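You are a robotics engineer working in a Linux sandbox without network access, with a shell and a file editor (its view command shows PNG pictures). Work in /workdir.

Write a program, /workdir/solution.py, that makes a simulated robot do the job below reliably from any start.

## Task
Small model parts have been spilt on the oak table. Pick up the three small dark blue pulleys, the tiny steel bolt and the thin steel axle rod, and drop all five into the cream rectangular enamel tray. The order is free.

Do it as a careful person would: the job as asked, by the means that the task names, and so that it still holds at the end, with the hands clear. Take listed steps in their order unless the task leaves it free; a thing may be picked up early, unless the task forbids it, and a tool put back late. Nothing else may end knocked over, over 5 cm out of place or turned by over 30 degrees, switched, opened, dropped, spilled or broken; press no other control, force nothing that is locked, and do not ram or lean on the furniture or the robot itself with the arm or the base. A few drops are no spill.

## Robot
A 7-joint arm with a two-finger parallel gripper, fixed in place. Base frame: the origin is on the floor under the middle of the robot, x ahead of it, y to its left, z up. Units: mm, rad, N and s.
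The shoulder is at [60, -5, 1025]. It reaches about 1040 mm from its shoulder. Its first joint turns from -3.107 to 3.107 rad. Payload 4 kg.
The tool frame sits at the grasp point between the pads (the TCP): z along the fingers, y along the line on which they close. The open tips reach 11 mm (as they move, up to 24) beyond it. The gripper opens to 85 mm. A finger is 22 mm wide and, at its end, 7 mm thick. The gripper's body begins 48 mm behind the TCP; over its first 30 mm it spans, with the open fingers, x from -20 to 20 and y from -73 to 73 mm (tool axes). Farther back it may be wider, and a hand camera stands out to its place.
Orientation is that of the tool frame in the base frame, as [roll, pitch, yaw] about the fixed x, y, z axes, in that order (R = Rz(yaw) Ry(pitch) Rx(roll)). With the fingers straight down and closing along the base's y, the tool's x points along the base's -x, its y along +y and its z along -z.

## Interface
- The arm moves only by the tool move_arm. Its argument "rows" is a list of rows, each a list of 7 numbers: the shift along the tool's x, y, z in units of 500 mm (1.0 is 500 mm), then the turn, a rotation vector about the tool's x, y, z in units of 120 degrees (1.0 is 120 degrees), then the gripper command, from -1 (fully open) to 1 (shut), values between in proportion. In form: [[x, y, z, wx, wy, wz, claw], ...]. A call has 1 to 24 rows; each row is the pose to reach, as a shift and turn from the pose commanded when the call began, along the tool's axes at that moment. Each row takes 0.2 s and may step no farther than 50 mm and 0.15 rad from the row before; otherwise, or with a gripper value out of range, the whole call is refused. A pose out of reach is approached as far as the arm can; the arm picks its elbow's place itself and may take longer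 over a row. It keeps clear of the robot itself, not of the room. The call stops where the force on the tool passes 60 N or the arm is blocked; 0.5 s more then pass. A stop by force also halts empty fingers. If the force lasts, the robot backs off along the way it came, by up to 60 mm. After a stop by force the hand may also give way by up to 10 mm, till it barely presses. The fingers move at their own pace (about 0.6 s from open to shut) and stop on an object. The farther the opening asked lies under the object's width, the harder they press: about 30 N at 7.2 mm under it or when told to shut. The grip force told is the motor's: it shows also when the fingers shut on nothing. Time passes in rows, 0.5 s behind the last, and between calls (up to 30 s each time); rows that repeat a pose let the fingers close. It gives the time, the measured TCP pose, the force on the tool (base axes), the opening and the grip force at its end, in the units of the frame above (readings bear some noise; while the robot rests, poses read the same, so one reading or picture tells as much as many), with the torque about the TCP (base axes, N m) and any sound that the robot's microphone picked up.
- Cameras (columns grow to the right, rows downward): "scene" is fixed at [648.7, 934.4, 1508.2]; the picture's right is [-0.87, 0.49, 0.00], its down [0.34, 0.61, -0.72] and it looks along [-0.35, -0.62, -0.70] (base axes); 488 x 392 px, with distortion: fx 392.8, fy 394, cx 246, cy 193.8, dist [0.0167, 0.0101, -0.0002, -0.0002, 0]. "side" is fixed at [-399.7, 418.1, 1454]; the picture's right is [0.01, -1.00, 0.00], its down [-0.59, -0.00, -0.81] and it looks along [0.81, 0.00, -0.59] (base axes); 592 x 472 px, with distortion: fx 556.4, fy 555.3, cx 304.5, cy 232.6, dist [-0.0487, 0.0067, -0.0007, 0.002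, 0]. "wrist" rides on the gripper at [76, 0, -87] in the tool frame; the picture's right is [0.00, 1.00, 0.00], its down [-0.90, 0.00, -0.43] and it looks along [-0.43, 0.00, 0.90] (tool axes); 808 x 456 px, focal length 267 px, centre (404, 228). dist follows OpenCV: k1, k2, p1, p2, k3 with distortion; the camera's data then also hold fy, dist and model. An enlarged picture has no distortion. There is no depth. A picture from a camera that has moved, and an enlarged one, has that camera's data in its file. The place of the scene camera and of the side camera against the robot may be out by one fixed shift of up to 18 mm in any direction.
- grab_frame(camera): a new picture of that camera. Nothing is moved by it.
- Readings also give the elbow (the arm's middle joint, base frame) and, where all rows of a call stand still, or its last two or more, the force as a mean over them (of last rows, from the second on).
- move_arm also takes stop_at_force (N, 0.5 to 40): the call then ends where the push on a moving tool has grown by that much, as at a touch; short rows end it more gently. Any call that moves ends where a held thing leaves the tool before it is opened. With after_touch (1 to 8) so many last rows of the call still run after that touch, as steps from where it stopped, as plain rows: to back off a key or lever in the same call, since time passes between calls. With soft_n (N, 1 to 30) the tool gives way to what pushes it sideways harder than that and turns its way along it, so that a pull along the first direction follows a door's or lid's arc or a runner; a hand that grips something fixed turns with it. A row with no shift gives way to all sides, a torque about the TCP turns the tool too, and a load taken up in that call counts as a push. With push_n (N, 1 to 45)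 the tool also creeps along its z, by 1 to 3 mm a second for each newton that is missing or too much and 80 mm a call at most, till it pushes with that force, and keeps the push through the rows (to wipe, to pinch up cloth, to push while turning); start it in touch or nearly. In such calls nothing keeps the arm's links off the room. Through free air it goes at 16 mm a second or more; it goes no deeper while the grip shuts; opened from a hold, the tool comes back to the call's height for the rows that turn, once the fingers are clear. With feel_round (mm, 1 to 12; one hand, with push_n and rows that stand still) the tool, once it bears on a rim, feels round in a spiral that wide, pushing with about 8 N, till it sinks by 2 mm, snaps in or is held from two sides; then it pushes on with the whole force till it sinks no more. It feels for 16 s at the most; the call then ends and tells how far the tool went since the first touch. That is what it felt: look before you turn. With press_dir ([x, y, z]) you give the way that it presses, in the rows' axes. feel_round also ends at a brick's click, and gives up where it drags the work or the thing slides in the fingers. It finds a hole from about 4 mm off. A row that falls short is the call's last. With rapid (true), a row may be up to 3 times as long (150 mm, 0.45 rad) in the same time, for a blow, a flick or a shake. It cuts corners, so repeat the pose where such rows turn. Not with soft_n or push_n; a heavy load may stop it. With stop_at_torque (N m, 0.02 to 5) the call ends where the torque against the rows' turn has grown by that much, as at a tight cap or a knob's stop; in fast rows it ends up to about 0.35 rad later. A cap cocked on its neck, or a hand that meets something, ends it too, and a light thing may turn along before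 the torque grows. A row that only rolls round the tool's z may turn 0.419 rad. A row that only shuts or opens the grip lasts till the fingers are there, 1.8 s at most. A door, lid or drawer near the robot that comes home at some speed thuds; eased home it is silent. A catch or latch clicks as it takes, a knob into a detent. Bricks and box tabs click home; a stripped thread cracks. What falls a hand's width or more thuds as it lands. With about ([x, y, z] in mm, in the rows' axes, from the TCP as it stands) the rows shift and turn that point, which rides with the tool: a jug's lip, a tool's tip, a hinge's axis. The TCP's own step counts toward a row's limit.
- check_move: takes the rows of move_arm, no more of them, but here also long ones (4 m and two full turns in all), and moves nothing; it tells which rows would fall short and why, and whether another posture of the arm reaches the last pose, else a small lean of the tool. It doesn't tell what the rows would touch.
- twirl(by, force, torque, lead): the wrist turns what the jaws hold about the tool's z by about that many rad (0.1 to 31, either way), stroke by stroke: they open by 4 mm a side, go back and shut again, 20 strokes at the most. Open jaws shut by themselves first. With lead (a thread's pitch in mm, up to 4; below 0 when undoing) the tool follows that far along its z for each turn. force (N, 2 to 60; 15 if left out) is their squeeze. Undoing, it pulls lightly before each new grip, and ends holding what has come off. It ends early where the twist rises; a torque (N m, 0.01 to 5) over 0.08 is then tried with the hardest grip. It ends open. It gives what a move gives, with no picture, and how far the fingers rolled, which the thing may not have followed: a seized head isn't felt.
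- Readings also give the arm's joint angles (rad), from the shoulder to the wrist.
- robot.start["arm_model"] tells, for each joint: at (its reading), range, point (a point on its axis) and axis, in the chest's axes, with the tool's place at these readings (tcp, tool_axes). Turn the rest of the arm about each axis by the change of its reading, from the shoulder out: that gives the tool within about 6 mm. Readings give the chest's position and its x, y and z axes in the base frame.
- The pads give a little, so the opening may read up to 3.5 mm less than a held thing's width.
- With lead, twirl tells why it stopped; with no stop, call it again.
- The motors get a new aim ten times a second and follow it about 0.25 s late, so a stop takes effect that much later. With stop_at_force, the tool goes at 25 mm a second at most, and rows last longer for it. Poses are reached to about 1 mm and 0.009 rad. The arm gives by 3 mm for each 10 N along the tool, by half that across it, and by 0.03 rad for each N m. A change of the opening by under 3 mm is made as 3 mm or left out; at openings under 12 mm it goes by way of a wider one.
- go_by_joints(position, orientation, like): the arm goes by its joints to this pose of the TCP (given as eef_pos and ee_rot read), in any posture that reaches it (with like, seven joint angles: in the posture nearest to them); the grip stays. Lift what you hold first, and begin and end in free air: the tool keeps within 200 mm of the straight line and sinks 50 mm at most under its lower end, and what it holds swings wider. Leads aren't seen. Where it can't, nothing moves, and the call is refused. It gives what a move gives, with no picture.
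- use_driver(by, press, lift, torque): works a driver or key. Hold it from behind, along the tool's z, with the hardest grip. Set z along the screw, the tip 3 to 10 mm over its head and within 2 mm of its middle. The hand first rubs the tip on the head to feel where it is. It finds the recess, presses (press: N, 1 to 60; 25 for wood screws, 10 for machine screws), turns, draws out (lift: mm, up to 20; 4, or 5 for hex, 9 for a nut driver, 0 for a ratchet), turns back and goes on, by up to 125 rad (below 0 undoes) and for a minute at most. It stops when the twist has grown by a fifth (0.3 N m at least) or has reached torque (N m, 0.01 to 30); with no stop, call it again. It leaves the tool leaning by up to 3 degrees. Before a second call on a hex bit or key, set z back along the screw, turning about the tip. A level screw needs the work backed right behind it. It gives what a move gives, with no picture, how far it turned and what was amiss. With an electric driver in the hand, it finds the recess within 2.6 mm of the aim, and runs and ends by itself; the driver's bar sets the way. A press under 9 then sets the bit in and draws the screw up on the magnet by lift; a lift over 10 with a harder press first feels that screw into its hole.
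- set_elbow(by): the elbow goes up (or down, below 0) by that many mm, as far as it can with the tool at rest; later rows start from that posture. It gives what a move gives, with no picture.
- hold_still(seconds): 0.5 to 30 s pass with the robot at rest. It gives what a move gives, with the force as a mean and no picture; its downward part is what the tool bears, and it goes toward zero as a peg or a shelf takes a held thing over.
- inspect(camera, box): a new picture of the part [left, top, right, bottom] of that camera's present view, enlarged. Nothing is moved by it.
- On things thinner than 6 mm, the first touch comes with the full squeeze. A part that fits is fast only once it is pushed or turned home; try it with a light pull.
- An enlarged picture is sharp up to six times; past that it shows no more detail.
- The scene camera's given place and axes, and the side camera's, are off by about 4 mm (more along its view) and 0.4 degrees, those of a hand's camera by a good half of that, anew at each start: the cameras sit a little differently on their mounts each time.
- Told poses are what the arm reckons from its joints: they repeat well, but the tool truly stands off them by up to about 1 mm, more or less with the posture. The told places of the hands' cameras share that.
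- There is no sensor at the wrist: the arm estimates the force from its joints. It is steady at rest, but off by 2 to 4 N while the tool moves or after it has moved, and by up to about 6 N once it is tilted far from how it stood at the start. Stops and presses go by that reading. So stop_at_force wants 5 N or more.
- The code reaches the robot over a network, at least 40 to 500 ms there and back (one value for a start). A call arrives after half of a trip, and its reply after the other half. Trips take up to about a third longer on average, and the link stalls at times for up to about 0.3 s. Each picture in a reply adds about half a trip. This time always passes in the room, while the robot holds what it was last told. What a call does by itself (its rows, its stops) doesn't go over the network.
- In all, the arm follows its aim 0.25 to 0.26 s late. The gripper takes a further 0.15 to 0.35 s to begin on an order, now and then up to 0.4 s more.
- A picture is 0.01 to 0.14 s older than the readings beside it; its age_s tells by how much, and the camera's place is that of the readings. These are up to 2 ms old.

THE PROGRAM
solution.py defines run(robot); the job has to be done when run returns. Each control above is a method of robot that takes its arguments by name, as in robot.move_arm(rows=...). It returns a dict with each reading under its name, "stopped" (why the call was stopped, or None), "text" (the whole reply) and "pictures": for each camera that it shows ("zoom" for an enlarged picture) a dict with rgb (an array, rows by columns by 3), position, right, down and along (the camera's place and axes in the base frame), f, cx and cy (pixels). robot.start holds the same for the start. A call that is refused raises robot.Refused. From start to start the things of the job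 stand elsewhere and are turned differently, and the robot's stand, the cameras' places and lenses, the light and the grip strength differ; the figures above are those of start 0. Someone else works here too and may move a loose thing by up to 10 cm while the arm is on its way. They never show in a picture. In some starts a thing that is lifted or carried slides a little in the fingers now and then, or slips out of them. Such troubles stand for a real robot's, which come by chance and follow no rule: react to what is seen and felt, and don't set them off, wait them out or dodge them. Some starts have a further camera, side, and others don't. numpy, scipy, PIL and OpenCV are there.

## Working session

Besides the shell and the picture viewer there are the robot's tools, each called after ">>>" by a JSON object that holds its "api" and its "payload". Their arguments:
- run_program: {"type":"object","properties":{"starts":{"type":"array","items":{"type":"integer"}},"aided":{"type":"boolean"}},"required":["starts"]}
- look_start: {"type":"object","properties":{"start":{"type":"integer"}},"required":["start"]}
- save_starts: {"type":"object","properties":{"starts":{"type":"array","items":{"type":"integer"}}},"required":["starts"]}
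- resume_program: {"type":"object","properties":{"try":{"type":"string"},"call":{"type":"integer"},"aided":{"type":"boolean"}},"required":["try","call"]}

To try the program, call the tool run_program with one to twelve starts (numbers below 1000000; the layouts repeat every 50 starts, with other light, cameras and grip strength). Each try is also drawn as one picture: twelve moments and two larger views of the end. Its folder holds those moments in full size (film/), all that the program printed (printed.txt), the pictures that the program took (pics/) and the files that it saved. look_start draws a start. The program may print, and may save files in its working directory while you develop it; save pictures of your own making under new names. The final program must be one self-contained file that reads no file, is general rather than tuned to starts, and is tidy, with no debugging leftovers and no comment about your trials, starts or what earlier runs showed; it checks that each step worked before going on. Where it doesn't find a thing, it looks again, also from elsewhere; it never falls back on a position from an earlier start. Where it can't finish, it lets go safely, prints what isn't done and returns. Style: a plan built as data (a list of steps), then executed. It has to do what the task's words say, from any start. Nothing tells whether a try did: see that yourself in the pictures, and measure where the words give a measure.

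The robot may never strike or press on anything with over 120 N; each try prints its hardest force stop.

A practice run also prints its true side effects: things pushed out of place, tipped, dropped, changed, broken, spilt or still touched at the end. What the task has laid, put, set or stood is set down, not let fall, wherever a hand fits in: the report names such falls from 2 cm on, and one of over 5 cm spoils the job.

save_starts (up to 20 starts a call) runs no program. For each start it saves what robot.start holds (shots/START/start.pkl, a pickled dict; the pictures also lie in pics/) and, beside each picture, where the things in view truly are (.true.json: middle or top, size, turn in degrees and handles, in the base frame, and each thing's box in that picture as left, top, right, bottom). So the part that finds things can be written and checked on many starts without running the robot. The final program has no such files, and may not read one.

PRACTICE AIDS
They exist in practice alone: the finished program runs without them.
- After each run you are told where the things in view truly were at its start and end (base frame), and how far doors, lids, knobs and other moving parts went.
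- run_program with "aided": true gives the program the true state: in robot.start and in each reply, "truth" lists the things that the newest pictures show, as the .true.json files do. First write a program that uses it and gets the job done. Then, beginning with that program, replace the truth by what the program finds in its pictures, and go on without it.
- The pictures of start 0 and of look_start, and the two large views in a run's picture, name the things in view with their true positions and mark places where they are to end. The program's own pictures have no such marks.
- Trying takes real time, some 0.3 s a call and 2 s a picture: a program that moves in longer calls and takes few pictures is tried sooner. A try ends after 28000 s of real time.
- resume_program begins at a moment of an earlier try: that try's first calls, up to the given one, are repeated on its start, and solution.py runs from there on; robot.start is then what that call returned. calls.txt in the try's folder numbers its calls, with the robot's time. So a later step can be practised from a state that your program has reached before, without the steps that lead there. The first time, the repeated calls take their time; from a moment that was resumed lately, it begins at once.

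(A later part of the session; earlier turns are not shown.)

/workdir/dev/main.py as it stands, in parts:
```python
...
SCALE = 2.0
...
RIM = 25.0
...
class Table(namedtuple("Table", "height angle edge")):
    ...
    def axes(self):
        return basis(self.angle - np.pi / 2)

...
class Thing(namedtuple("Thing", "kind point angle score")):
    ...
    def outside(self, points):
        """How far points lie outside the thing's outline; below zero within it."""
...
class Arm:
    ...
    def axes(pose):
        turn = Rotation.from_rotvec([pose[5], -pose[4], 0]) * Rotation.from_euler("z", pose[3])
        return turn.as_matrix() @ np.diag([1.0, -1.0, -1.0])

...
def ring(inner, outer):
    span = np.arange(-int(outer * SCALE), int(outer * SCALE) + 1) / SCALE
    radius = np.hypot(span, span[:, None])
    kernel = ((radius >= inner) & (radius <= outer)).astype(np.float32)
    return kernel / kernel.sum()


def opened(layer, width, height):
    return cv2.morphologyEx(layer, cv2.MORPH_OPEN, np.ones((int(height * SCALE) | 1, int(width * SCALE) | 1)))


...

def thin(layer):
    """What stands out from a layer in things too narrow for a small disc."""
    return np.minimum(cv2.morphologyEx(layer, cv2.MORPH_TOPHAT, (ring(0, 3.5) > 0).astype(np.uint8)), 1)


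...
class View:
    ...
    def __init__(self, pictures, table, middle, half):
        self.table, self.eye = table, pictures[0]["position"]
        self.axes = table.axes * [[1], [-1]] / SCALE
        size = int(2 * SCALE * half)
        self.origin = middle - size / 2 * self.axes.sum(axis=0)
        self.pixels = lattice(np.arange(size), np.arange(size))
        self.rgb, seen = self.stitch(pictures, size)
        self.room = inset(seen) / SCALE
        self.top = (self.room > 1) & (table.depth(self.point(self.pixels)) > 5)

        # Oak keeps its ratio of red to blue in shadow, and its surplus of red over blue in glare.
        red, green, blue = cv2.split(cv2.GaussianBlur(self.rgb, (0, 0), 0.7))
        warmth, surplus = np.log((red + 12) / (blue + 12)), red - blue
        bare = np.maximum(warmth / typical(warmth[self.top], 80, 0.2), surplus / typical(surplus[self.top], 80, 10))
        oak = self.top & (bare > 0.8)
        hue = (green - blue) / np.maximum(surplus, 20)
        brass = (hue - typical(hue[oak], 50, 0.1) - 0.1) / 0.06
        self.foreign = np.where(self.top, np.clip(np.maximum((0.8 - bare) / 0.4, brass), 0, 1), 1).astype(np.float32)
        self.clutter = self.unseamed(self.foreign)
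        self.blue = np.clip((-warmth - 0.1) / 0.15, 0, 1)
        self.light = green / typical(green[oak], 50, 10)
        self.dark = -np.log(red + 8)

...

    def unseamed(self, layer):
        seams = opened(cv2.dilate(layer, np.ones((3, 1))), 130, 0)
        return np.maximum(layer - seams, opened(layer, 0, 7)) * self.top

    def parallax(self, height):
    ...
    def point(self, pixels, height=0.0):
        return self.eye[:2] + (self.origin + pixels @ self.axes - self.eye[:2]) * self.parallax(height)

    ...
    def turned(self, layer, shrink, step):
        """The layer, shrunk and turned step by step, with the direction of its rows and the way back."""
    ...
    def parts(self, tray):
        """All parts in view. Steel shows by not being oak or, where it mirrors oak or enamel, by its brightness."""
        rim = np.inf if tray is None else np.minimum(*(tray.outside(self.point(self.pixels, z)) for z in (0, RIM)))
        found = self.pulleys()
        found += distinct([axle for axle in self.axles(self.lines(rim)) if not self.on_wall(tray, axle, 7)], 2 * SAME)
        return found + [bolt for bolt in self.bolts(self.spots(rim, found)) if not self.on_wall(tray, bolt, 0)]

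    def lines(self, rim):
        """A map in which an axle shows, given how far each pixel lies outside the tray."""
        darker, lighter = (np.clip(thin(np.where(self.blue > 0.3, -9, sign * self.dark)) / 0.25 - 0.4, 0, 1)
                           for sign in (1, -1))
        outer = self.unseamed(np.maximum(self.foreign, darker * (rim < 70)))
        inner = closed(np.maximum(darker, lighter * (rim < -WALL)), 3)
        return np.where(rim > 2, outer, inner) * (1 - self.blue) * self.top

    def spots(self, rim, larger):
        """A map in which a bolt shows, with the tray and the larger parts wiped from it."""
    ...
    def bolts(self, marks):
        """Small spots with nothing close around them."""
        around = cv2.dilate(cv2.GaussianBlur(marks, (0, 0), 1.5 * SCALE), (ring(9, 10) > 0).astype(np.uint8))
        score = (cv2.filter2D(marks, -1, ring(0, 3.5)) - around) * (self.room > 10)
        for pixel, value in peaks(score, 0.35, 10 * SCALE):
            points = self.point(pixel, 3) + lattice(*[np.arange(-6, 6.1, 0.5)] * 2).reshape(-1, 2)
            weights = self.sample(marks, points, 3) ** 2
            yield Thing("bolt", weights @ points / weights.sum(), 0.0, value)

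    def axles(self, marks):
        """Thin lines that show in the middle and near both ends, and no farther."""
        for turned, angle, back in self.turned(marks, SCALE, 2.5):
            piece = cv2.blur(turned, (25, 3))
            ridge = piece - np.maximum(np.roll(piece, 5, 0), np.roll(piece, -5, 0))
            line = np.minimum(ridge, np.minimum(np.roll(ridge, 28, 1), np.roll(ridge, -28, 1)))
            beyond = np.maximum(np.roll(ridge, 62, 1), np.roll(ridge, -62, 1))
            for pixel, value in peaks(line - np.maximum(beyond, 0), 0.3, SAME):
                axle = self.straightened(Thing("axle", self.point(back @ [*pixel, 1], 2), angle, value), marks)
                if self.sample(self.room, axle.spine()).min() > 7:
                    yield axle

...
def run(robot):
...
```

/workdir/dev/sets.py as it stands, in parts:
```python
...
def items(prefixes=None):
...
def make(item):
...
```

```bash
cd /workdir && ls runs | tail -20 && cat dev/t7.py && cat dev/rv.py && cat dev/log.py dev/drop.py dev/aid.py
```

```text
013_start18
013_start4
013_start5
013_start9
014_start19
014_start20
014_start21
014_start22
014_start23
014_start24
015_start25
015_start26
015_start28
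015_start29
016_start69
016_start71
016_start72
016_start73
016_start74
016_start76
from sets import *
from PIL import Image
from multiprocessing import Pool
NAMES=dict(bolt='small steel bolt',axle='medium steel axle'); RR=dict(bolt=40,axle=130)
def crop(v,p,txt,R):
    x,y=((v.eye[:2]+(p-v.eye[:2])/v.parallax(3)-v.origin)@v.axes.T*4).round().astype(int)
    f=lambda a: cv2.resize(cv2.getRectSubPix(a.clip(0,255).astype(np.uint8),(2*R,2*R),(float(x),float(y))),(130,130),interpolation=cv2.INTER_CUBIC)
    im=f(v.rgb)
    for i,s in enumerate(txt): cv2.putText(im,s,(1,10+12*i),0,0.4,(255,255,255))
    return np.vstack([im,f(np.dstack([v.marks*255]*3))])
def work(item):
    v,tray,truth=make(item); found=v.parts(tray); out=[]; rim=np.inf if tray is None else np.minimum(*(tray.outside(v.point(v.pixels, z)) for z in (0, RIM))); v.marks=v.lines(rim); lens='W' if len(v.rgb)>800 else 'C'
    for kind in RR:
        ts=[k for k in truth if k['name']==NAMES[kind]]
        for k in ts:
            c=np.array(k['centre'][:2]); m=[f for f in found if f.kind==kind and distance(f.point,c)<(8 if kind=='bolt' else 15)]
            pts=[c] if kind!='axle' else [c+s*45*unit(np.radians(k['yaw']+90)) for s in (-1,1)]
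            found=[f for f in found if not any(f is x for x in m)]
            if all(v.sample(v.room,np.array(pts))>13) and k['centre'][2]<790:
                s=max([x.score for x in m],default=0); out.append((kind,'T',s,crop(v,c,[item[1]+lens,'T %.2f'%s],RR[kind]),lens))
    for f in found:
        if f.kind in RR and distance(f.point,[60,0])<REACH: out.append((f.kind,'F',-f.score,crop(v,f.point,[item[1]+lens,'F %.2f'%f.score],RR[f.kind]),lens))
    return out
if __name__=='__main__':
    cv2.setNumThreads(1); I=items(sys.argv[1:]); O=sum(Pool(2).map(work,I,4),[]); print(len(I)); rows=[]; z=np.zeros((260,130,3),np.uint8)
    for kind in RR:
        for tf in 'TF':
            L=sorted([o for o in O if o[:2]==(kind,tf)],key=lambda o:o[2])
            print(kind,tf,len(L),' '.join('%s%d'%(o[4],abs(o[2])*100) for o in L[:28])); rows.append(np.hstack(([o[3] for o in L[:12]]+[z]*12)[:12]))
    Image.fromarray(np.vstack(rows)).save('/workdir/v/a.png')
import sys,glob,json,os,functools; sys.path.insert(0,'/workdir/dev')
from main import *
from PIL import Image
def rpic(f):
    j=json.load(open(f[:-4]+'.json')); p={k:np.array(j[k],float) for k in ('position','right','down','along')}
    p.update(f=j['f'],cx=j['cx'],cy=j['cy'],rgb=np.array(Image.open(f).convert('RGB'))); return p
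def files(run): return [f for f in sorted(glob.glob(f'/workdir/runs/{run}/pics/*.png')) if not os.path.basename(f).startswith('000')]
@functools.cache
def rtable(run):
    c=f'/workdir/runs/{run}/table.json'
    if not os.path.exists(c): json.dump([float(x) for x in measure_table(*map(rpic,files(run)[:2]))],open(c,'w'))
    return Table(*json.load(open(c)))
def looks(run):
    fs=files(run)[2:]; i=0
    while i<len(fs):
        f=json.load(open(fs[i][:-4]+'.json'))['f']; n=2 if f>700 else 1
        yield int(os.path.basename(fs[i])[:3]),('wide' if n==2 else 'close' if f>400 else 'carry'),fs[i:i+n]; i+=n
def rview(run,n):
    _,tag,fs=[l for l in looks(run) if l[0]==n][0]; ps=list(map(rpic,fs)); p=ps[0]; t=rtable(run)
    if n>25: t=t._replace(height=759.5)
    g=p['along']*0.946-p['down']*0.324; c=(p['position']+g*(t.height-p['position'][2])/g[2])[:2]
    return View(ps,t,c,260 if tag=='wide' else 165)
def show(vs,out='/workdir/v/a.png'):
    f=lambda a: cv2.resize(np.clip(a,0,255).astype(np.uint8),(660,660),interpolation=cv2.INTER_AREA)
    Image.fromarray(np.vstack([np.hstack([f(v.rgb),f(np.dstack([v.clutter*255]*3))])[100:560] for v in vs])).save(out)
if __name__=='__main__':
    vs=[]
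    for a in sys.argv[1:]:
        run,n=a.split(':'); v=rview(run,int(n)); tr=v.trays(); vs.append(v)
        for t in tr+v.parts(tr[0] if tr and tr[0].score>LIKELY else None): print(a,t.kind,t.point.round(),round(np.degrees(t.angle)),round(t.score,2))
    show(vs)


# ---- dev logging
_run = run
DROP = {}
def run(robot):
    import json
    log = open("log.txt", "w"); n = [0]
    class R:
        start, Refused = robot.start, robot.Refused
        def __getattr__(s, name):
            def call(**k):
                r = getattr(robot, name)(**k); n[0] += 1
                if name in ("move_arm", "go_by_joints"):
                    rows = k.get("rows", [[0] * 7])
                    print(n[0], "t%.1f" % r["time_s"], "rows", len(rows), "claw %.2f" % rows[-1][6], "F" if "stop_at_force" in k else "", np.round(r["eef_pos"], 1),
                          "gap", r["finger_gap"], "f", np.round(r["wrist_force"], 1), r["stopped"] or "", file=log, flush=True)
                return r
            return call
    for name in ("look", "pick", "rake", "tip_in", "make_room", "deliver", "let_go", "check_tray"):
        def wrap(f, name=name):
            def g(self, *a, **k):
                if name != "look": print("#", name, *[x if not isinstance(x, tuple) else [np.round(y, 2).tolist() if not isinstance(y, str) else y for y in x] for x in a], file=log)
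                r = f(self, *a, **k)
                if name == "look": print("# look", n[0], np.round(a[0]), a[2].distance, [(t.kind, *t.point.round().tolist(), round(t.score, 2)) for t in r[2]], file=log)
                return r
            return g
        setattr(Job, name, wrap(getattr(Job, name)))
    _run(R())


# ---- dev: let each part go once near the rim
_deliver = Job.deliver
def deliver(self, kind, grip):
    if not hasattr(self, "rng"):
        self.rng = np.random.default_rng(int(abs(self.robot.start["eef_pos"][0]) * 10) + SEED); self.left = dict(DROPS)
    if self.left[kind] <= 0:
        return _deliver(self, kind, grip)
    self.left[kind] -= 1
    rng = self.rng
    for _ in range(200):
        off = rng.uniform(0, 12) if kind != "axle" else rng.uniform(*((-30, -5) if self.left[kind] == 0 else (-2, 15)))
        pass
        if rng.random() < 0.6: local = [rng.uniform(-70, 70), rng.choice([-1, 1]) * (50 + off)]
        else: local = [rng.choice([-1, 1]) * (75 + off), rng.uniform(-45, 45)]
        p = self.tray.at(local)
        if 50 < self.table.depth(p) < 240: break
    heading = self.arm.facing(self.tray.angle + rng.uniform(-1, 1) * (0.6 if kind == "axle" else 0), self.tray.point)
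    self.convey(p + grip.shift * unit(heading), heading, grip)
    print("DROP", kind, np.round(local), round(np.degrees(heading - self.tray.angle)))
    self.arm.move(gap=self.arm.state["finger_gap"] + 12, settle=3)
    raise Setback("dropped")
Job.deliver = deliver
SEED = 0
DROPS = dict(pulley=1, bolt=2, axle=2)


# ---- dev: truth in place of the steel detectors, and a record of each look
import json
RECORD = []; LAST = {}
_look, _parts = Job.look, View.parts
class Spy:
    def __init__(s, robot): s.r = robot; s.Refused = robot.Refused; s.start = robot.start
    def __getattr__(s, name):
        def call(**k):
            r = getattr(s.r, name)(**k)
            if name == "inspect":
                for t in r.get("truth", []): LAST[(t["name"], round(t["centre"][0]), round(t["centre"][1]))] = t
            return r
        return call
def look(self, point, heading, lens):
    if not isinstance(self.robot, Spy): self.robot = Spy(self.robot)
    LAST.clear()
    r = _look(self, point, heading, lens)
    RECORD.append(dict(point=[float(x) for x in point], half=lens.half, table=[float(x) for x in self.table], truth=list(LAST.values()),
                       tray=None if self.tray is None else [*map(float, self.tray.point), float(self.tray.angle)]))
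    json.dump(RECORD, open("looks.json", "w"))
    return r
def parts(self, tray):
    found = _parts(self, tray)
    if not CHEAT: return found
    out = [p for p in found if p.kind == "pulley"]
    for t in LAST.values():
        for kind in ("bolt", "axle"):
            if t["name"] in ("small steel bolt", "medium steel axle") and kind in t["name"]:
                out.append(Thing(kind, np.array(t["centre"][:2], float), np.radians(t["yaw"] + 90), 0.9))
    if not any(p.kind == "bolt" for p in out): out += [p for p in found if p.kind == "bolt" and p.score > 0.6]
    return out
Job.look, View.parts = look, parts
CHEAT = False
```

```bash
cd /workdir && cat dev/main.py dev/log.py > solution.py && time python3 dev/t7.py 16_ && grep "^#" runs/016_start74/log.txt | cut -c1-220 | tail -32
```

```text
315
bolt T 137 C0 C0 W0 C0 C0 W0 W0 W0 W0 C0 W0 C0 W0 C0 C0 W0 C0 W0 C0 C0 W0 C0 W0 W0 W0 W0 C0 W0
bolt F 63 C70 C68 C68 C67 C67 C63 C62 W62 C61 W57 W56 C54 W53 W53 C52 C51 W49 W49 C49 C49 C49 W48 C48 C47 C46 C46 C45 W44
axle T 89 C0 W0 C0 C0 W0 C0 W0 W0 C0 C0 W0 W0 C0 C0 W0 C0 C0 C0 W0 W0 W0 W30 C31 W31 W31 C31 C32 W32
axle F 35 W63 C53 C52 C50 C49 C48 C46 C42 W40 C39 C38 W36 C36 C36 W36 C36 W36 C35 C35 W34 W34 W33 C33 W33 W32 W32 W32 W32
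# look 206 [879. -26.] 450 []
# look 209 [680. 171.] 450 [('bolt', 662.0, 33.0, 0.36)]
# look 212 [452. 396.] 450 [('tray', 471.0, 399.0, 1.03), ('pulley', 522.0, 409.0, 0.94), ('pulley', 462.0, 414.0, 0.93), ('pulley', 489.0, 411.0, 0.89), ('axle', 615.0, 447.0, 0.38), ('bolt', 430.0, 415.0, 0.94)]
# look 214 [615. 447.] 235 [('tray', 470.0, 400.0, 0.28), ('pulley', 518.0, 412.0, 0.84), ('axle', 609.0, 460.0, 0.36)]
# look 217 [225. 622.] 450 []
# look 220 [295. 806.] 450 []
# look 223 [487. 616.] 450 [('tray', 472.0, 401.0, 0.43), ('pulley', 523.0, 407.0, 0.88), ('pulley', 462.0, 412.0, 0.8), ('pulley', 490.0, 408.0, 0.8)]
# look 226 [671. 433.] 450 [('tray', 475.0, 398.0, 0.58), ('pulley', 521.0, 409.0, 0.9), ('pulley', 459.0, 413.0, 0.79), ('pulley', 488.0, 410.0, 0.77), ('axle', 536.0, 394.0, 0.63), ('axle', 620.0, 439.0, 0.33), ('axle'
# look 228 [620. 439.] 235 [('pulley', 518.0, 412.0, 0.81), ('axle', 614.0, 451.0, 0.31)]
# look 230 [604. 465.] 235 [('tray', 473.0, 404.0, 0.3), ('pulley', 519.0, 411.0, 0.8), ('pulley', 490.0, 415.0, 0.75), ('axle', 618.0, 445.0, 0.38)]
# look 232 [618. 445.] 235 [('tray', 472.0, 403.0, 0.27), ('pulley', 519.0, 412.0, 0.82), ('axle', 614.0, 452.0, 0.35)]
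# look 235 [863. 243.] 450 []
# let_go 1
# look 240 [143. 766.] 450 []
# look 243 [370. 541.] 450 [('tray', 468.0, 402.0, 0.52), ('pulley', 463.0, 413.0, 0.78), ('pulley', 491.0, 408.0, 0.78), ('bolt', 431.0, 415.0, 0.89)]
# look 246 [598. 316.] 450 [('tray', 472.0, 397.0, 0.84), ('pulley', 521.0, 410.0, 0.92), ('pulley', 459.0, 414.0, 0.79), ('pulley', 488.0, 410.0, 0.78), ('axle', 612.0, 453.0, 0.35), ('bolt', 430.0, 415.0, 0.94)]
# look 248 [612. 453.] 235 [('tray', 473.0, 403.0, 0.29), ('pulley', 519.0, 412.0, 0.84), ('pulley', 491.0, 417.0, 0.64), ('axle', 613.0, 453.0, 0.36)]
# look 251 [825.  91.] 450 [('bolt', 809.0, 244.0, 0.47), ('bolt', 824.0, 226.0, 0.37)]
# look 254 [879. -26.] 450 []
# look 257 [680. 171.] 450 [('bolt', 662.0, 33.0, 0.36)]
# look 260 [452. 396.] 450 [('tray', 471.0, 399.0, 1.02), ('pulley', 522.0, 409.0, 0.94), ('pulley', 462.0, 414.0, 0.93), ('pulley', 489.0, 411.0, 0.89), ('axle', 616.0, 446.0, 0.41), ('bolt', 430.0, 415.0, 0.91)]
# look 262 [616. 446.] 235 [('tray', 470.0, 399.0, 0.28), ('pulley', 519.0, 412.0, 0.82), ('axle', 608.0, 460.0, 0.36)]
# look 264 [608. 460.] 235 [('tray', 473.0, 404.0, 0.3), ('pulley', 519.0, 411.0, 0.84), ('pulley', 493.0, 419.0, 0.48), ('axle', 613.0, 453.0, 0.38)]
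# look 267 [225. 622.] 450 []
# look 270 [295. 806.] 450 []
# look 273 [487. 616.] 450 [('tray', 472.0, 401.0, 0.42), ('pulley', 523.0, 407.0, 0.9), ('pulley', 490.0, 408.0, 0.81), ('pulley', 462.0, 412.0, 0.81)]
# look 276 [671. 433.] 450 [('tray', 475.0, 398.0, 0.58), ('pulley', 521.0, 409.0, 0.91), ('pulley', 459.0, 413.0, 0.79), ('pulley', 488.0, 410.0, 0.77), ('axle', 536.0, 394.0, 0.64), ('axle', 620.0, 439.0, 0.34)]
# look 278 [620. 439.] 235 [('pulley', 518.0, 412.0, 0.83), ('axle', 610.0, 457.0, 0.37)]
# look 280 [610. 457.] 235 [('tray', 470.0, 402.0, 0.29), ('pulley', 519.0, 411.0, 0.88), ('pulley', 493.0, 418.0, 0.46), ('axle', 613.0, 452.0, 0.36)]
# look 283 [863. 243.] 450 []
# let_go 1
# let_go 1
real	4m21.507s
user	8m9.832s
sys	0m11.599s
```

View /workdir/v/a.png

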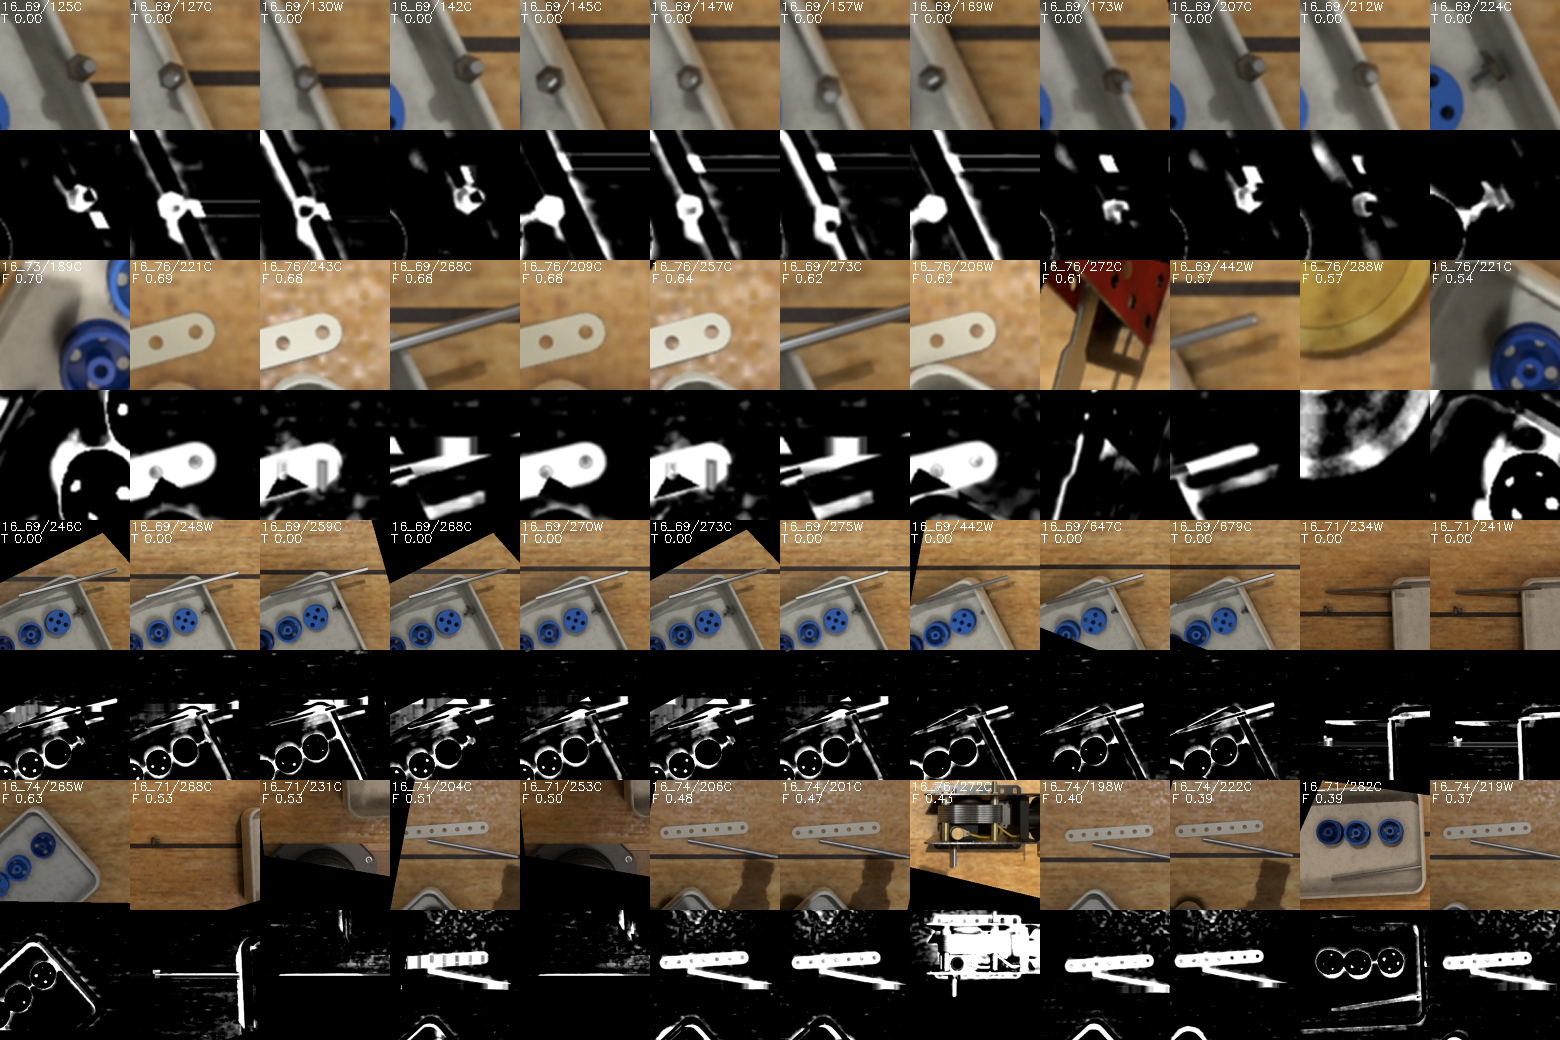

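```bash
cd /workdir && cat dev/sets.py && cat > dev/one.py <<'E'
from sets import *
from PIL import Image
rows=[]
for a in sys.argv[1:]:
    key,x,y=a.split(',')
    item=[i for i in items([key.split('/')[0]]) if i[1]==key][0]
    v,tray,truth=make(item); p=np.array([float(x),float(y)])
    rim=np.inf if tray is None else np.minimum(*(tray.outside(v.point(v.pixels, z)) for z in (0, RIM)))
    found=v.parts(tray)
    print(key,[(f.kind,*f.point.round(),round(np.degrees(f.angle)),round(f.score,2)) for f in found if f.kind!='pulley'])
    print('  ',[(k['name'],k['centre'],k['yaw']) for k in truth if 'steel' in k['name']])
    px=((p-v.origin)@v.axes.T*4)
    f=lambda a: cv2.resize(cv2.getRectSubPix(a.clip(0,255).astype(np.uint8),(280,200),(float(px[0]),float(px[1]))),(420,300),interpolation=cv2.INTER_CUBIC)
    g=lambda a: f(np.dstack([a*255]*3))
    rows.append(np.hstack([f(v.rgb),g(v.foreign),g(v.lines(rim)),g(v.spots(rim,[f for f in found if f.kind!='bolt']))]))
Image.fromarray(np.vstack(rows)).save('/workdir/v/a.png')
E
cd dev && python3 one.py 16_74/204,618,440 16_74/198,618,440 16_71/234,355,541
```

```text
# all labelled looks: (name, maker of the View, truth list, tray hint)
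import sys,json,glob,os; sys.path.insert(0,'/workdir/dev')
import numpy as np, main, rv, views
from main import *
def items(prefixes=None):
    out=[]
    for G in views.groups():
        if G['tag'].startswith('carry') or (G['run'] in('009_start4','009_start5') and G['tag']!='tile'): continue
        out.append(('old',G['id'].replace('_start','_')[1:],G))
    for f in sorted(glob.glob('/workdir/runs/*/looks.json')):
        run=f.split('/')[-2]; L=json.load(open(f)); K=[l for l in rv.looks(run) if l[1]!='carry']; seen=set()
        for l,(n,tag,fs) in zip(L,K):
            key=(tuple(np.round(np.array(l['point'])/6)),tag,str(sorted(t['centre'] for t in l['truth'] if 'steel' in t['name'] and t['name'][:3] in('sma','med'))))
            if key in seen: continue
            seen.add(key); out.append(('new',f"{run.replace('_start','_')[1:]}/{n}",dict(l,fs=fs)))
    T=lambda b,a,yaw:[dict(name='small steel bolt',centre=b),dict(name='medium steel axle',centre=a,yaw=yaw)]
    for run,first,truth,tray in [('014_start21',161,T([398,492,767],[352,514,779],-132),[423,451,-43]),('014_start22',237,T([474,418,763],[482,386,777],-67),[489,335,-132]),
        ('014_start23',193,T([536,380,764],[621,363,781],-58),[588,336,15]),('014_start19',240,T([531,312,764],[511,227,766],71),[518,248,160]),('012_start7',209,T([320,477,768],[372,468,766],3),[350,467,-87])]:
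        t=rv.rtable(run)._replace(height=759.5); seen=set()
        for n,tag,fs in rv.looks(run):
            if n<first or tag=='carry': continue
            p=rv.rpic(fs[0]); g=p['along']*0.946-p['down']*0.324
            if tag=='wide': g=g+rv.rpic(fs[1])['along']-0.324*0*p['down']; g=p['along']+rv.rpic(fs[1])['along']
            else: g=p['along']
            c=(p['position']+g*(t.height-p['position'][2])/g[2])[:2]; key=(tag,*np.round(c/25))
            if key in seen: continue
            seen.add(key); out.append(('new',f"{run.replace('_start','_')[1:]}/{n}",dict(fs=fs,table=list(t),point=c,half=260 if tag=='wide' else 165,tray=[*tray[:2],np.radians(tray[2])],truth=truth)))
    return [o for o in out if not prefixes or any(o[1].startswith(p) for p in prefixes)]
def make(item):
    k,name,G=item
    if k=='old':
        v=views.view(G); tr=[t for t in G['truth'] if 'tray' in t['name']]
        hint=Thing('tray',np.array(tr[0]['centre'][:2]),np.radians(tr[0]['yaw']),1) if tr else None
    else:
        v=View([rv.rpic(f) for f in G['fs']],Table(*G['table']),np.array(G['point']),G['half'])
        hint=Thing('tray',np.array(G['tray'][:2]),G['tray'][2],1) if G['tray'] else None
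    import pickle; c='/tmp/tr_'+name.replace('/','_')+'.pkl'
    if not os.path.exists(c): pickle.dump([tuple(t) for t in v.trays()],open(c,'wb'))
    trays=[Thing(*t) for t in pickle.load(open(c,'rb'))]
    return v,(trays[0] if trays and trays[0].score>LIKELY else hint),G['truth']Traceback (most recent call last):
  File "/workdir/dev/one.py", line 6, in <module>
    item=[i for i in items([key.split('/')[0]]) if i[1]==key][0]
                     ~~~~~^^^^^^^^^^^^^^^^^^^^^
  File "/workdir/dev/sets.py", line 7, in items
    for G in views.groups():
             ~~~~~~~~~~~~^^
  File "/workdir/dev/views.py", line 8, in groups
    E,t=load(run); i=0
        ~~~~^^^^^
  File "/workdir/dev/data.py", line 4, in load
    L=json.load(open(f'runs/{run}/log.json'))
                ~~~~^^^^^^^^^^^^^^^^^^^^^^^^
FileNotFoundError: [Errno 2] No such file or directory: 'runs/008_start1/log.json'
```

View /workdir/v/a.png

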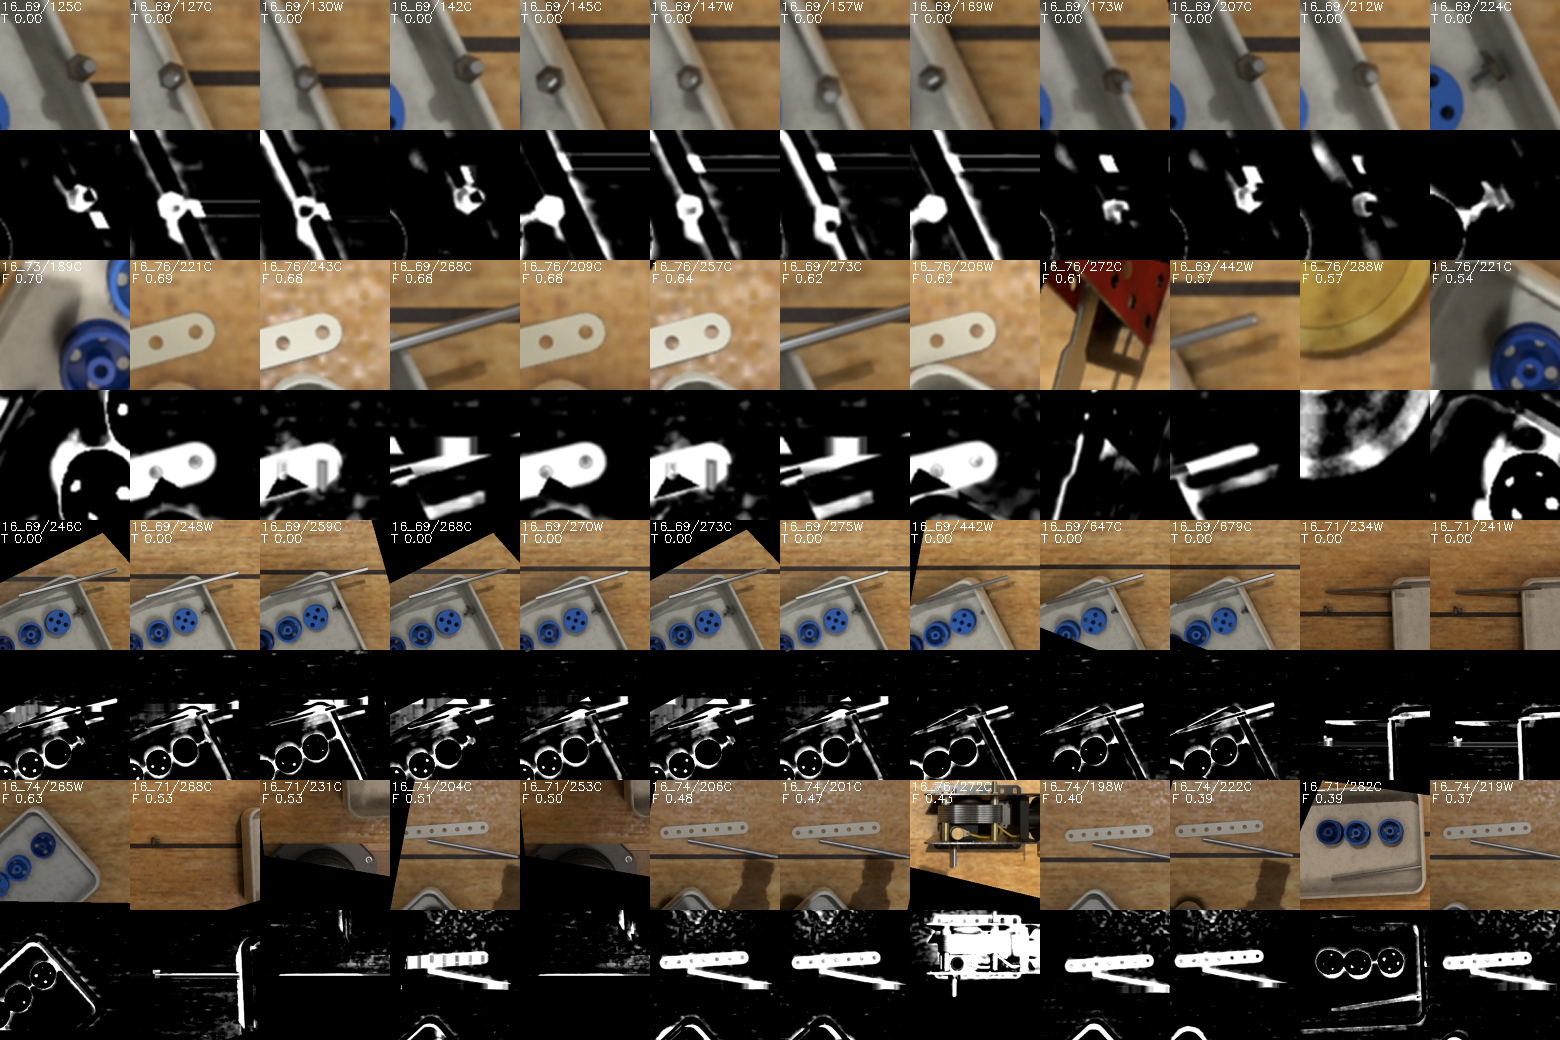

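```bash
cd /workdir && python3 dev/one.py 16_74/204,618,440 16_74/198,618,440 16_71/234,355,541
```

```text
16_74/204 [('axle', np.float64(611.0), np.float64(457.0), -57, 0.51)]
   [('small steel bolt', [449.0, 414.0, 768.0], 70.0), ('medium steel axle', [618.0, 438.0, 762.0], 35.0)]
16_74/198 [('axle', np.float64(604.0), np.float64(465.0), -57, 0.4), ('axle', np.float64(620.0), np.float64(439.0), -56, 0.32), ('bolt', np.float64(452.0), np.float64(413.0), 0, 0.95)]
   [('small steel bolt', [449.0, 414.0, 768.0], 70.0), ('medium steel axle', [618.0, 438.0, 762.0], 35.0)]
16_71/234 [('bolt', np.float64(407.0), np.float64(506.0), 0, 0.45), ('bolt', np.float64(355.0), np.float64(536.0), 0, 0.37)]
   [('small steel bolt', [355.0, 541.0, 763.0], 23.0), ('medium steel axle', [399.0, 529.0, 778.0], 48.0)]
```

View /workdir/v/a.png

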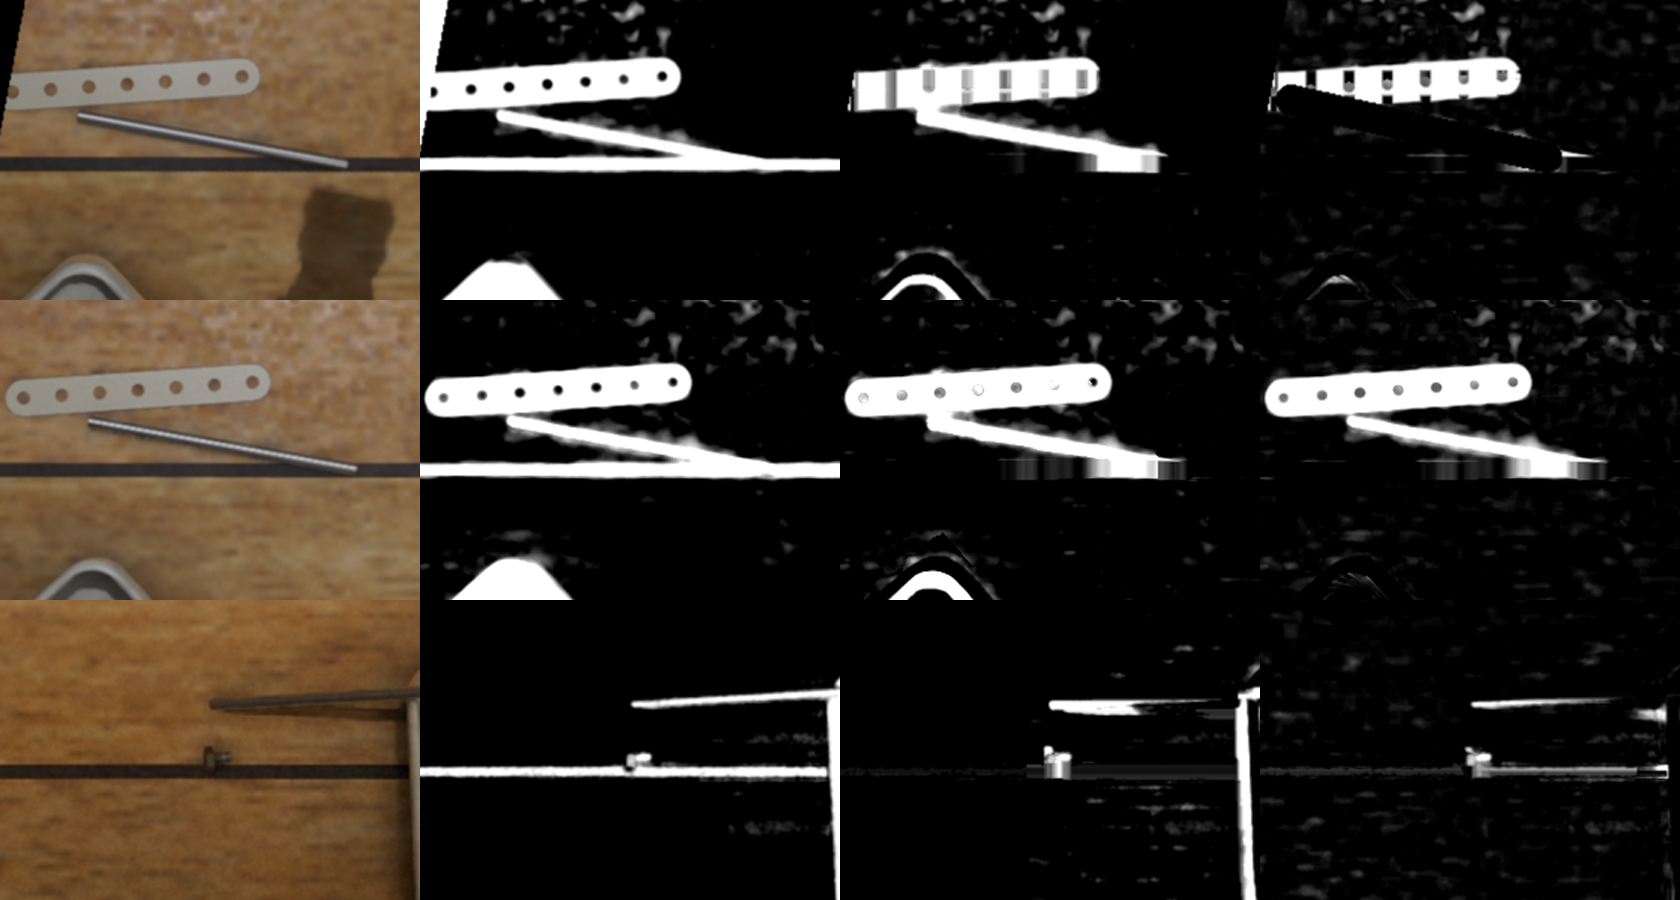

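```bash
cd /workdir && grep "^#" runs/016_start71/log.txt | grep -n "bolt" | sed -e "s/('pulley[^)]*),* *//g" | cut -c1-200 | tail -22; nproc; free -g | head -2
```

```text
41:# look 113 [380. 518.] 450 [('tray', 422.0, 449.0, 1.13), ('bolt', 355.0, 536.0, 0.36)]
43:# look 117 [341. 473.] 235 [('tray', 424.0, 450.0, 0.47), ('axle', 428.0, 440.0, 0.32), ('bolt', 354.0, 537.0, 0.49)]
45:# make_room ['bolt', [379.56, 518.42], 2.39, 1.0]
48:# look 129 [380. 518.] 235 [('tray', 444.0, 430.0, 0.42), ('bolt', 355.0, 537.0, 0.36)]
49:# look 132 [380. 518.] 450 [('tray', 443.0, 430.0, 1.09), ('bolt', 355.0, 537.0, 0.36)]
57:# look 155 [487. 430.] 450 [('tray', 445.0, 428.0, 1.13), ('bolt', 356.0, 536.0, 0.54), ('bolt', 599.0, 284.0, 0.53)]
60:# look 162 [260. 655.] 450 [('bolt', 354.0, 539.0, 0.48)]
73:# look 193 [406. 521.] 235 [('tray', 446.0, 433.0, 0.43), ('axle', 323.0, 434.0, 0.53), ('axle', 393.0, 528.0, 0.38), ('bolt', 411.0, 508.0, 0.4)]
74:# look 196 [406. 521.] 450 [('tray', 443.0, 430.0, 1.1), ('bolt', 407.0, 506.0, 0.45), ('bolt', 355.0, 536.0, 0.37)]
75:# look 198 [323. 434.] 235 [('tray', 445.0, 429.0, 0.28), ('axle', 407.0, 531.0, 0.61), ('bolt', 357.0, 537.0, 0.64)]
76:# look 200 [407. 531.] 235 [('tray', 444.0, 435.0, 0.42), ('axle', 397.0, 526.0, 0.36), ('bolt', 354.0, 541.0, 0.5), ('bolt', 404.0, 511.0, 0.49)]
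77:# look 203 [407. 531.] 450 [('tray', 444.0, 430.0, 1.09), ('bolt', 407.0, 506.0, 0.4)]
87:# look 226 [357. 537.] 235 [('tray', 423.0, 413.0, 0.27), ('axle', 380.0, 508.0, 0.53), ('bolt', 356.0, 541.0, 0.4)]
88:# pick ['bolt', [355.89, 541.15], 0.0, 0.4] [[355.89, 541.15], 1.07, 0.0, 0.0]
89:# deliver bolt [[355.89, 541.15], 1.07, 0.0, 0.0]
93:# look 239 [501. 336.] 235 [('tray', 459.0, 416.0, 0.55), ('axle', 456.0, 373.0, 0.41), ('axle', 467.0, 401.0, 0.39), ('bolt', 493.0, 331.0, 0.78)]
94:# make_room ['bolt', [493.3, 331.07], 0.0, 0.78]
96:# look 247 [441. 432.] 235 [('tray', 443.0, 432.0, 0.88), ('axle', 440.0, 391.0, 0.67), ('bolt', 493.0, 332.0, 0.93)]
97:# look 249 [493. 332.] 235 [('tray', 442.0, 428.0, 0.48), ('axle', 436.0, 391.0, 0.46), ('bolt', 493.0, 330.0, 0.82)]
98:# pick ['bolt', [493.47, 330.4], 0.0, 0.82] [[493.47, 330.4], -0.4, 0.0, 0.0]
99:# deliver bolt [[493.47, 330.4], -0.4, 0.0, 0.0]
102:# look 263 [443. 432.] 235 [('tray', 442.0, 432.0, 1.1), ('axle', 440.0, 390.0, 0.69), ('bolt', 418.0, 468.0, 0.94)]
2
               total        used        free      shared  buff/cache   available
Mem:               3           0           3           0           0           3
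```

```bash
cd /workdir && cp dev/main.py dev/main_v3.py && python3 - <<'E'
import re
s=open('dev/main.py').read()
s=s.replace('''        self.clutter = self.unseamed(self.foreign)
''','''        self.clutter = self.unseamed(self.foreign)
        bands = stripes(self.foreign)
        self.off_seams = 1 - np.clip(3 * (bands - opened(bands, 0, 10)), 0, 1)
''')
s=s.replace('''    def unseamed(self, layer):
        seams = opened(cv2.dilate(layer, np.ones((3, 1))), 130, 0)
        return np.maximum(layer - seams, opened(layer, 0, 7)) * self.top
''','''    def unseamed(self, layer):
        return np.maximum(layer - stripes(layer), opened(layer, 0, 7)) * self.top
''')
s=s.replace('''def thin(layer):''','''def stripes(layer):
    """What runs along the rows for longer than any part."""
    return opened(cv2.dilate(layer, np.ones((3, 1))), 130, 0)


def thin(layer):''')
s=s.replace('''        around = cv2.dilate(cv2.GaussianBlur(marks, (0, 0), 1.5 * SCALE), (ring(9, 10) > 0).astype(np.uint8))
''','''        around = cv2.GaussianBlur(marks * self.off_seams, (0, 0), 1.5 * SCALE)
        around = cv2.dilate(around, (ring(9, 10) > 0).astype(np.uint8))
''')
s=s.replace('''        for turned, angle, back in self.turned(marks, SCALE, 2.5):
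            piece = cv2.blur(turned, (25, 3))
            ridge = piece - np.maximum(np.roll(piece, 5, 0), np.roll(piece, -5, 0))
''','''        for turned, angle, back in self.turned(np.dstack([marks, marks * self.off_seams]), SCALE, 2.5):
            piece, flank = cv2.split(cv2.blur(turned, (25, 3)))
            ridge = piece - np.maximum(np.roll(flank, 5, 0), np.roll(flank, -5, 0))
''')
open('dev/main.py','w').write(s)
E
python3 dev/one.py 16_74/204,618,440 16_74/198,618,440 16_71/234,355,541 | sed 's/np.float64//g'
cat > dev/prof.py <<'E'
from sets import *
import cProfile,pstats
I=items(['16_74'])[40:46]
def f():
    for i in I:
        v,tray,truth=make(i); v.parts(tray)
cProfile.run('f()','/tmp/p'); pstats.Stats('/tmp/p').sort_stats('cumtime').print_stats(14)
E
python3 dev/prof.py | tail -20 | cut -c1-130
```

```text
16_74/204 [('axle', (616.0), (449.0), -56, 0.76), ('bolt', (600.0), (489.0), 0, 0.44), ('bolt', (591.0), (494.0), 0, 0.36)]
   [('small steel bolt', [449.0, 414.0, 768.0], 70.0), ('medium steel axle', [618.0, 438.0, 762.0], 35.0)]
16_74/198 [('axle', (615.0), (449.0), -56, 0.67), ('axle', (552.0), (580.0), -163, 0.31), ('bolt', (452.0), (413.0), 0, 0.95), ('bolt', (626.0), (420.0), 0, 0.41), ('bolt', (553.0), (576.0), 0, 0.4)]
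   [('small steel bolt', [449.0, 414.0, 768.0], 70.0), ('medium steel axle', [618.0, 438.0, 762.0], 35.0)]
16_71/234 [('bolt', (355.0), (536.0), 0, 0.6), ('bolt', (407.0), (506.0), 0, 0.45)]
   [('small steel bolt', [355.0, 541.0, 763.0], 23.0), ('medium steel axle', [399.0, 529.0, 778.0], 48.0)]
   Ordered by: cumulative time
   List reduced from 334 to 14 due to restriction <14>

   ncalls  tottime  percall  cumtime  percall filename:lineno(function)
        1    0.000    0.000   10.145   10.145 {built-in method builtins.exec}
        1    0.003    0.003   10.144   10.144 <string>:1(<module>)
        1    0.002    0.002   10.142   10.142 /workdir/dev/prof.py:4(f)
        6    0.012    0.002    8.064    1.344 /workdir/dev/main.py:436(parts)
      110    0.498    0.005    3.188    0.029 /workdir/dev/main.py:484(axles)
        6    0.001    0.000    2.076    0.346 /workdir/dev/sets.py:29(make)
      204    1.924    0.009    1.924    0.009 {morphologyEx}
        6    0.184    0.031    1.884    0.314 /workdir/dev/main.py:358(__init__)
        6    0.066    0.011    1.724    0.287 /workdir/dev/main.py:451(spots)
       18    0.002    0.000    1.346    0.075 /workdir/dev/main.py:438(<genexpr>)
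      438    0.052    0.000    1.235    0.003 /workdir/dev/main.py:411(turned)
      262    0.603    0.002    1.180    0.005 /workdir/dev/main.py:110(outside)
      432    1.145    0.003    1.145    0.003 {warpAffine}
       12    0.165    0.014    1.125    0.094 /workdir/dev/main.py:329(specks)
```

```bash
cd /workdir && cat dev/main.py dev/log.py > solution.py && time python3 dev/t7.py 08_ 09_ 10_ 12_ 14_ 15_
```

```text
376
bolt T 146 C38 C44 C47 C57 W57 C58 C60 C61 W63 C64 W65 C65 C67 C68 C69 C70 C70 W70 C70 C70 C72 C74 C74 C74 C74 C75 C75 C77
bolt F 103 C67 W66 W60 C59 W55 W55 W55 W54 W53 C53 W52 W51 W50 C50 C50 W50 W50 C49 C49 W48 W48 W47 C47 W47 W46 C46 W45 C45
axle T 94 C0 C0 W0 W0 W44 W51 W52 C55 C56 C57 C58 W59 C60 C60 W61 C63 C63 C64 C65 C66 C66 C66 C67 C68 W68 W72 C72 W73
axle F 16 C49 W44 W42 W42 W41 C41 W40 C36 C36 C33 C33 W32 W31 W30 W30 C30
real	4m58.186s
user	9m27.731s
sys	0m10.543s
```

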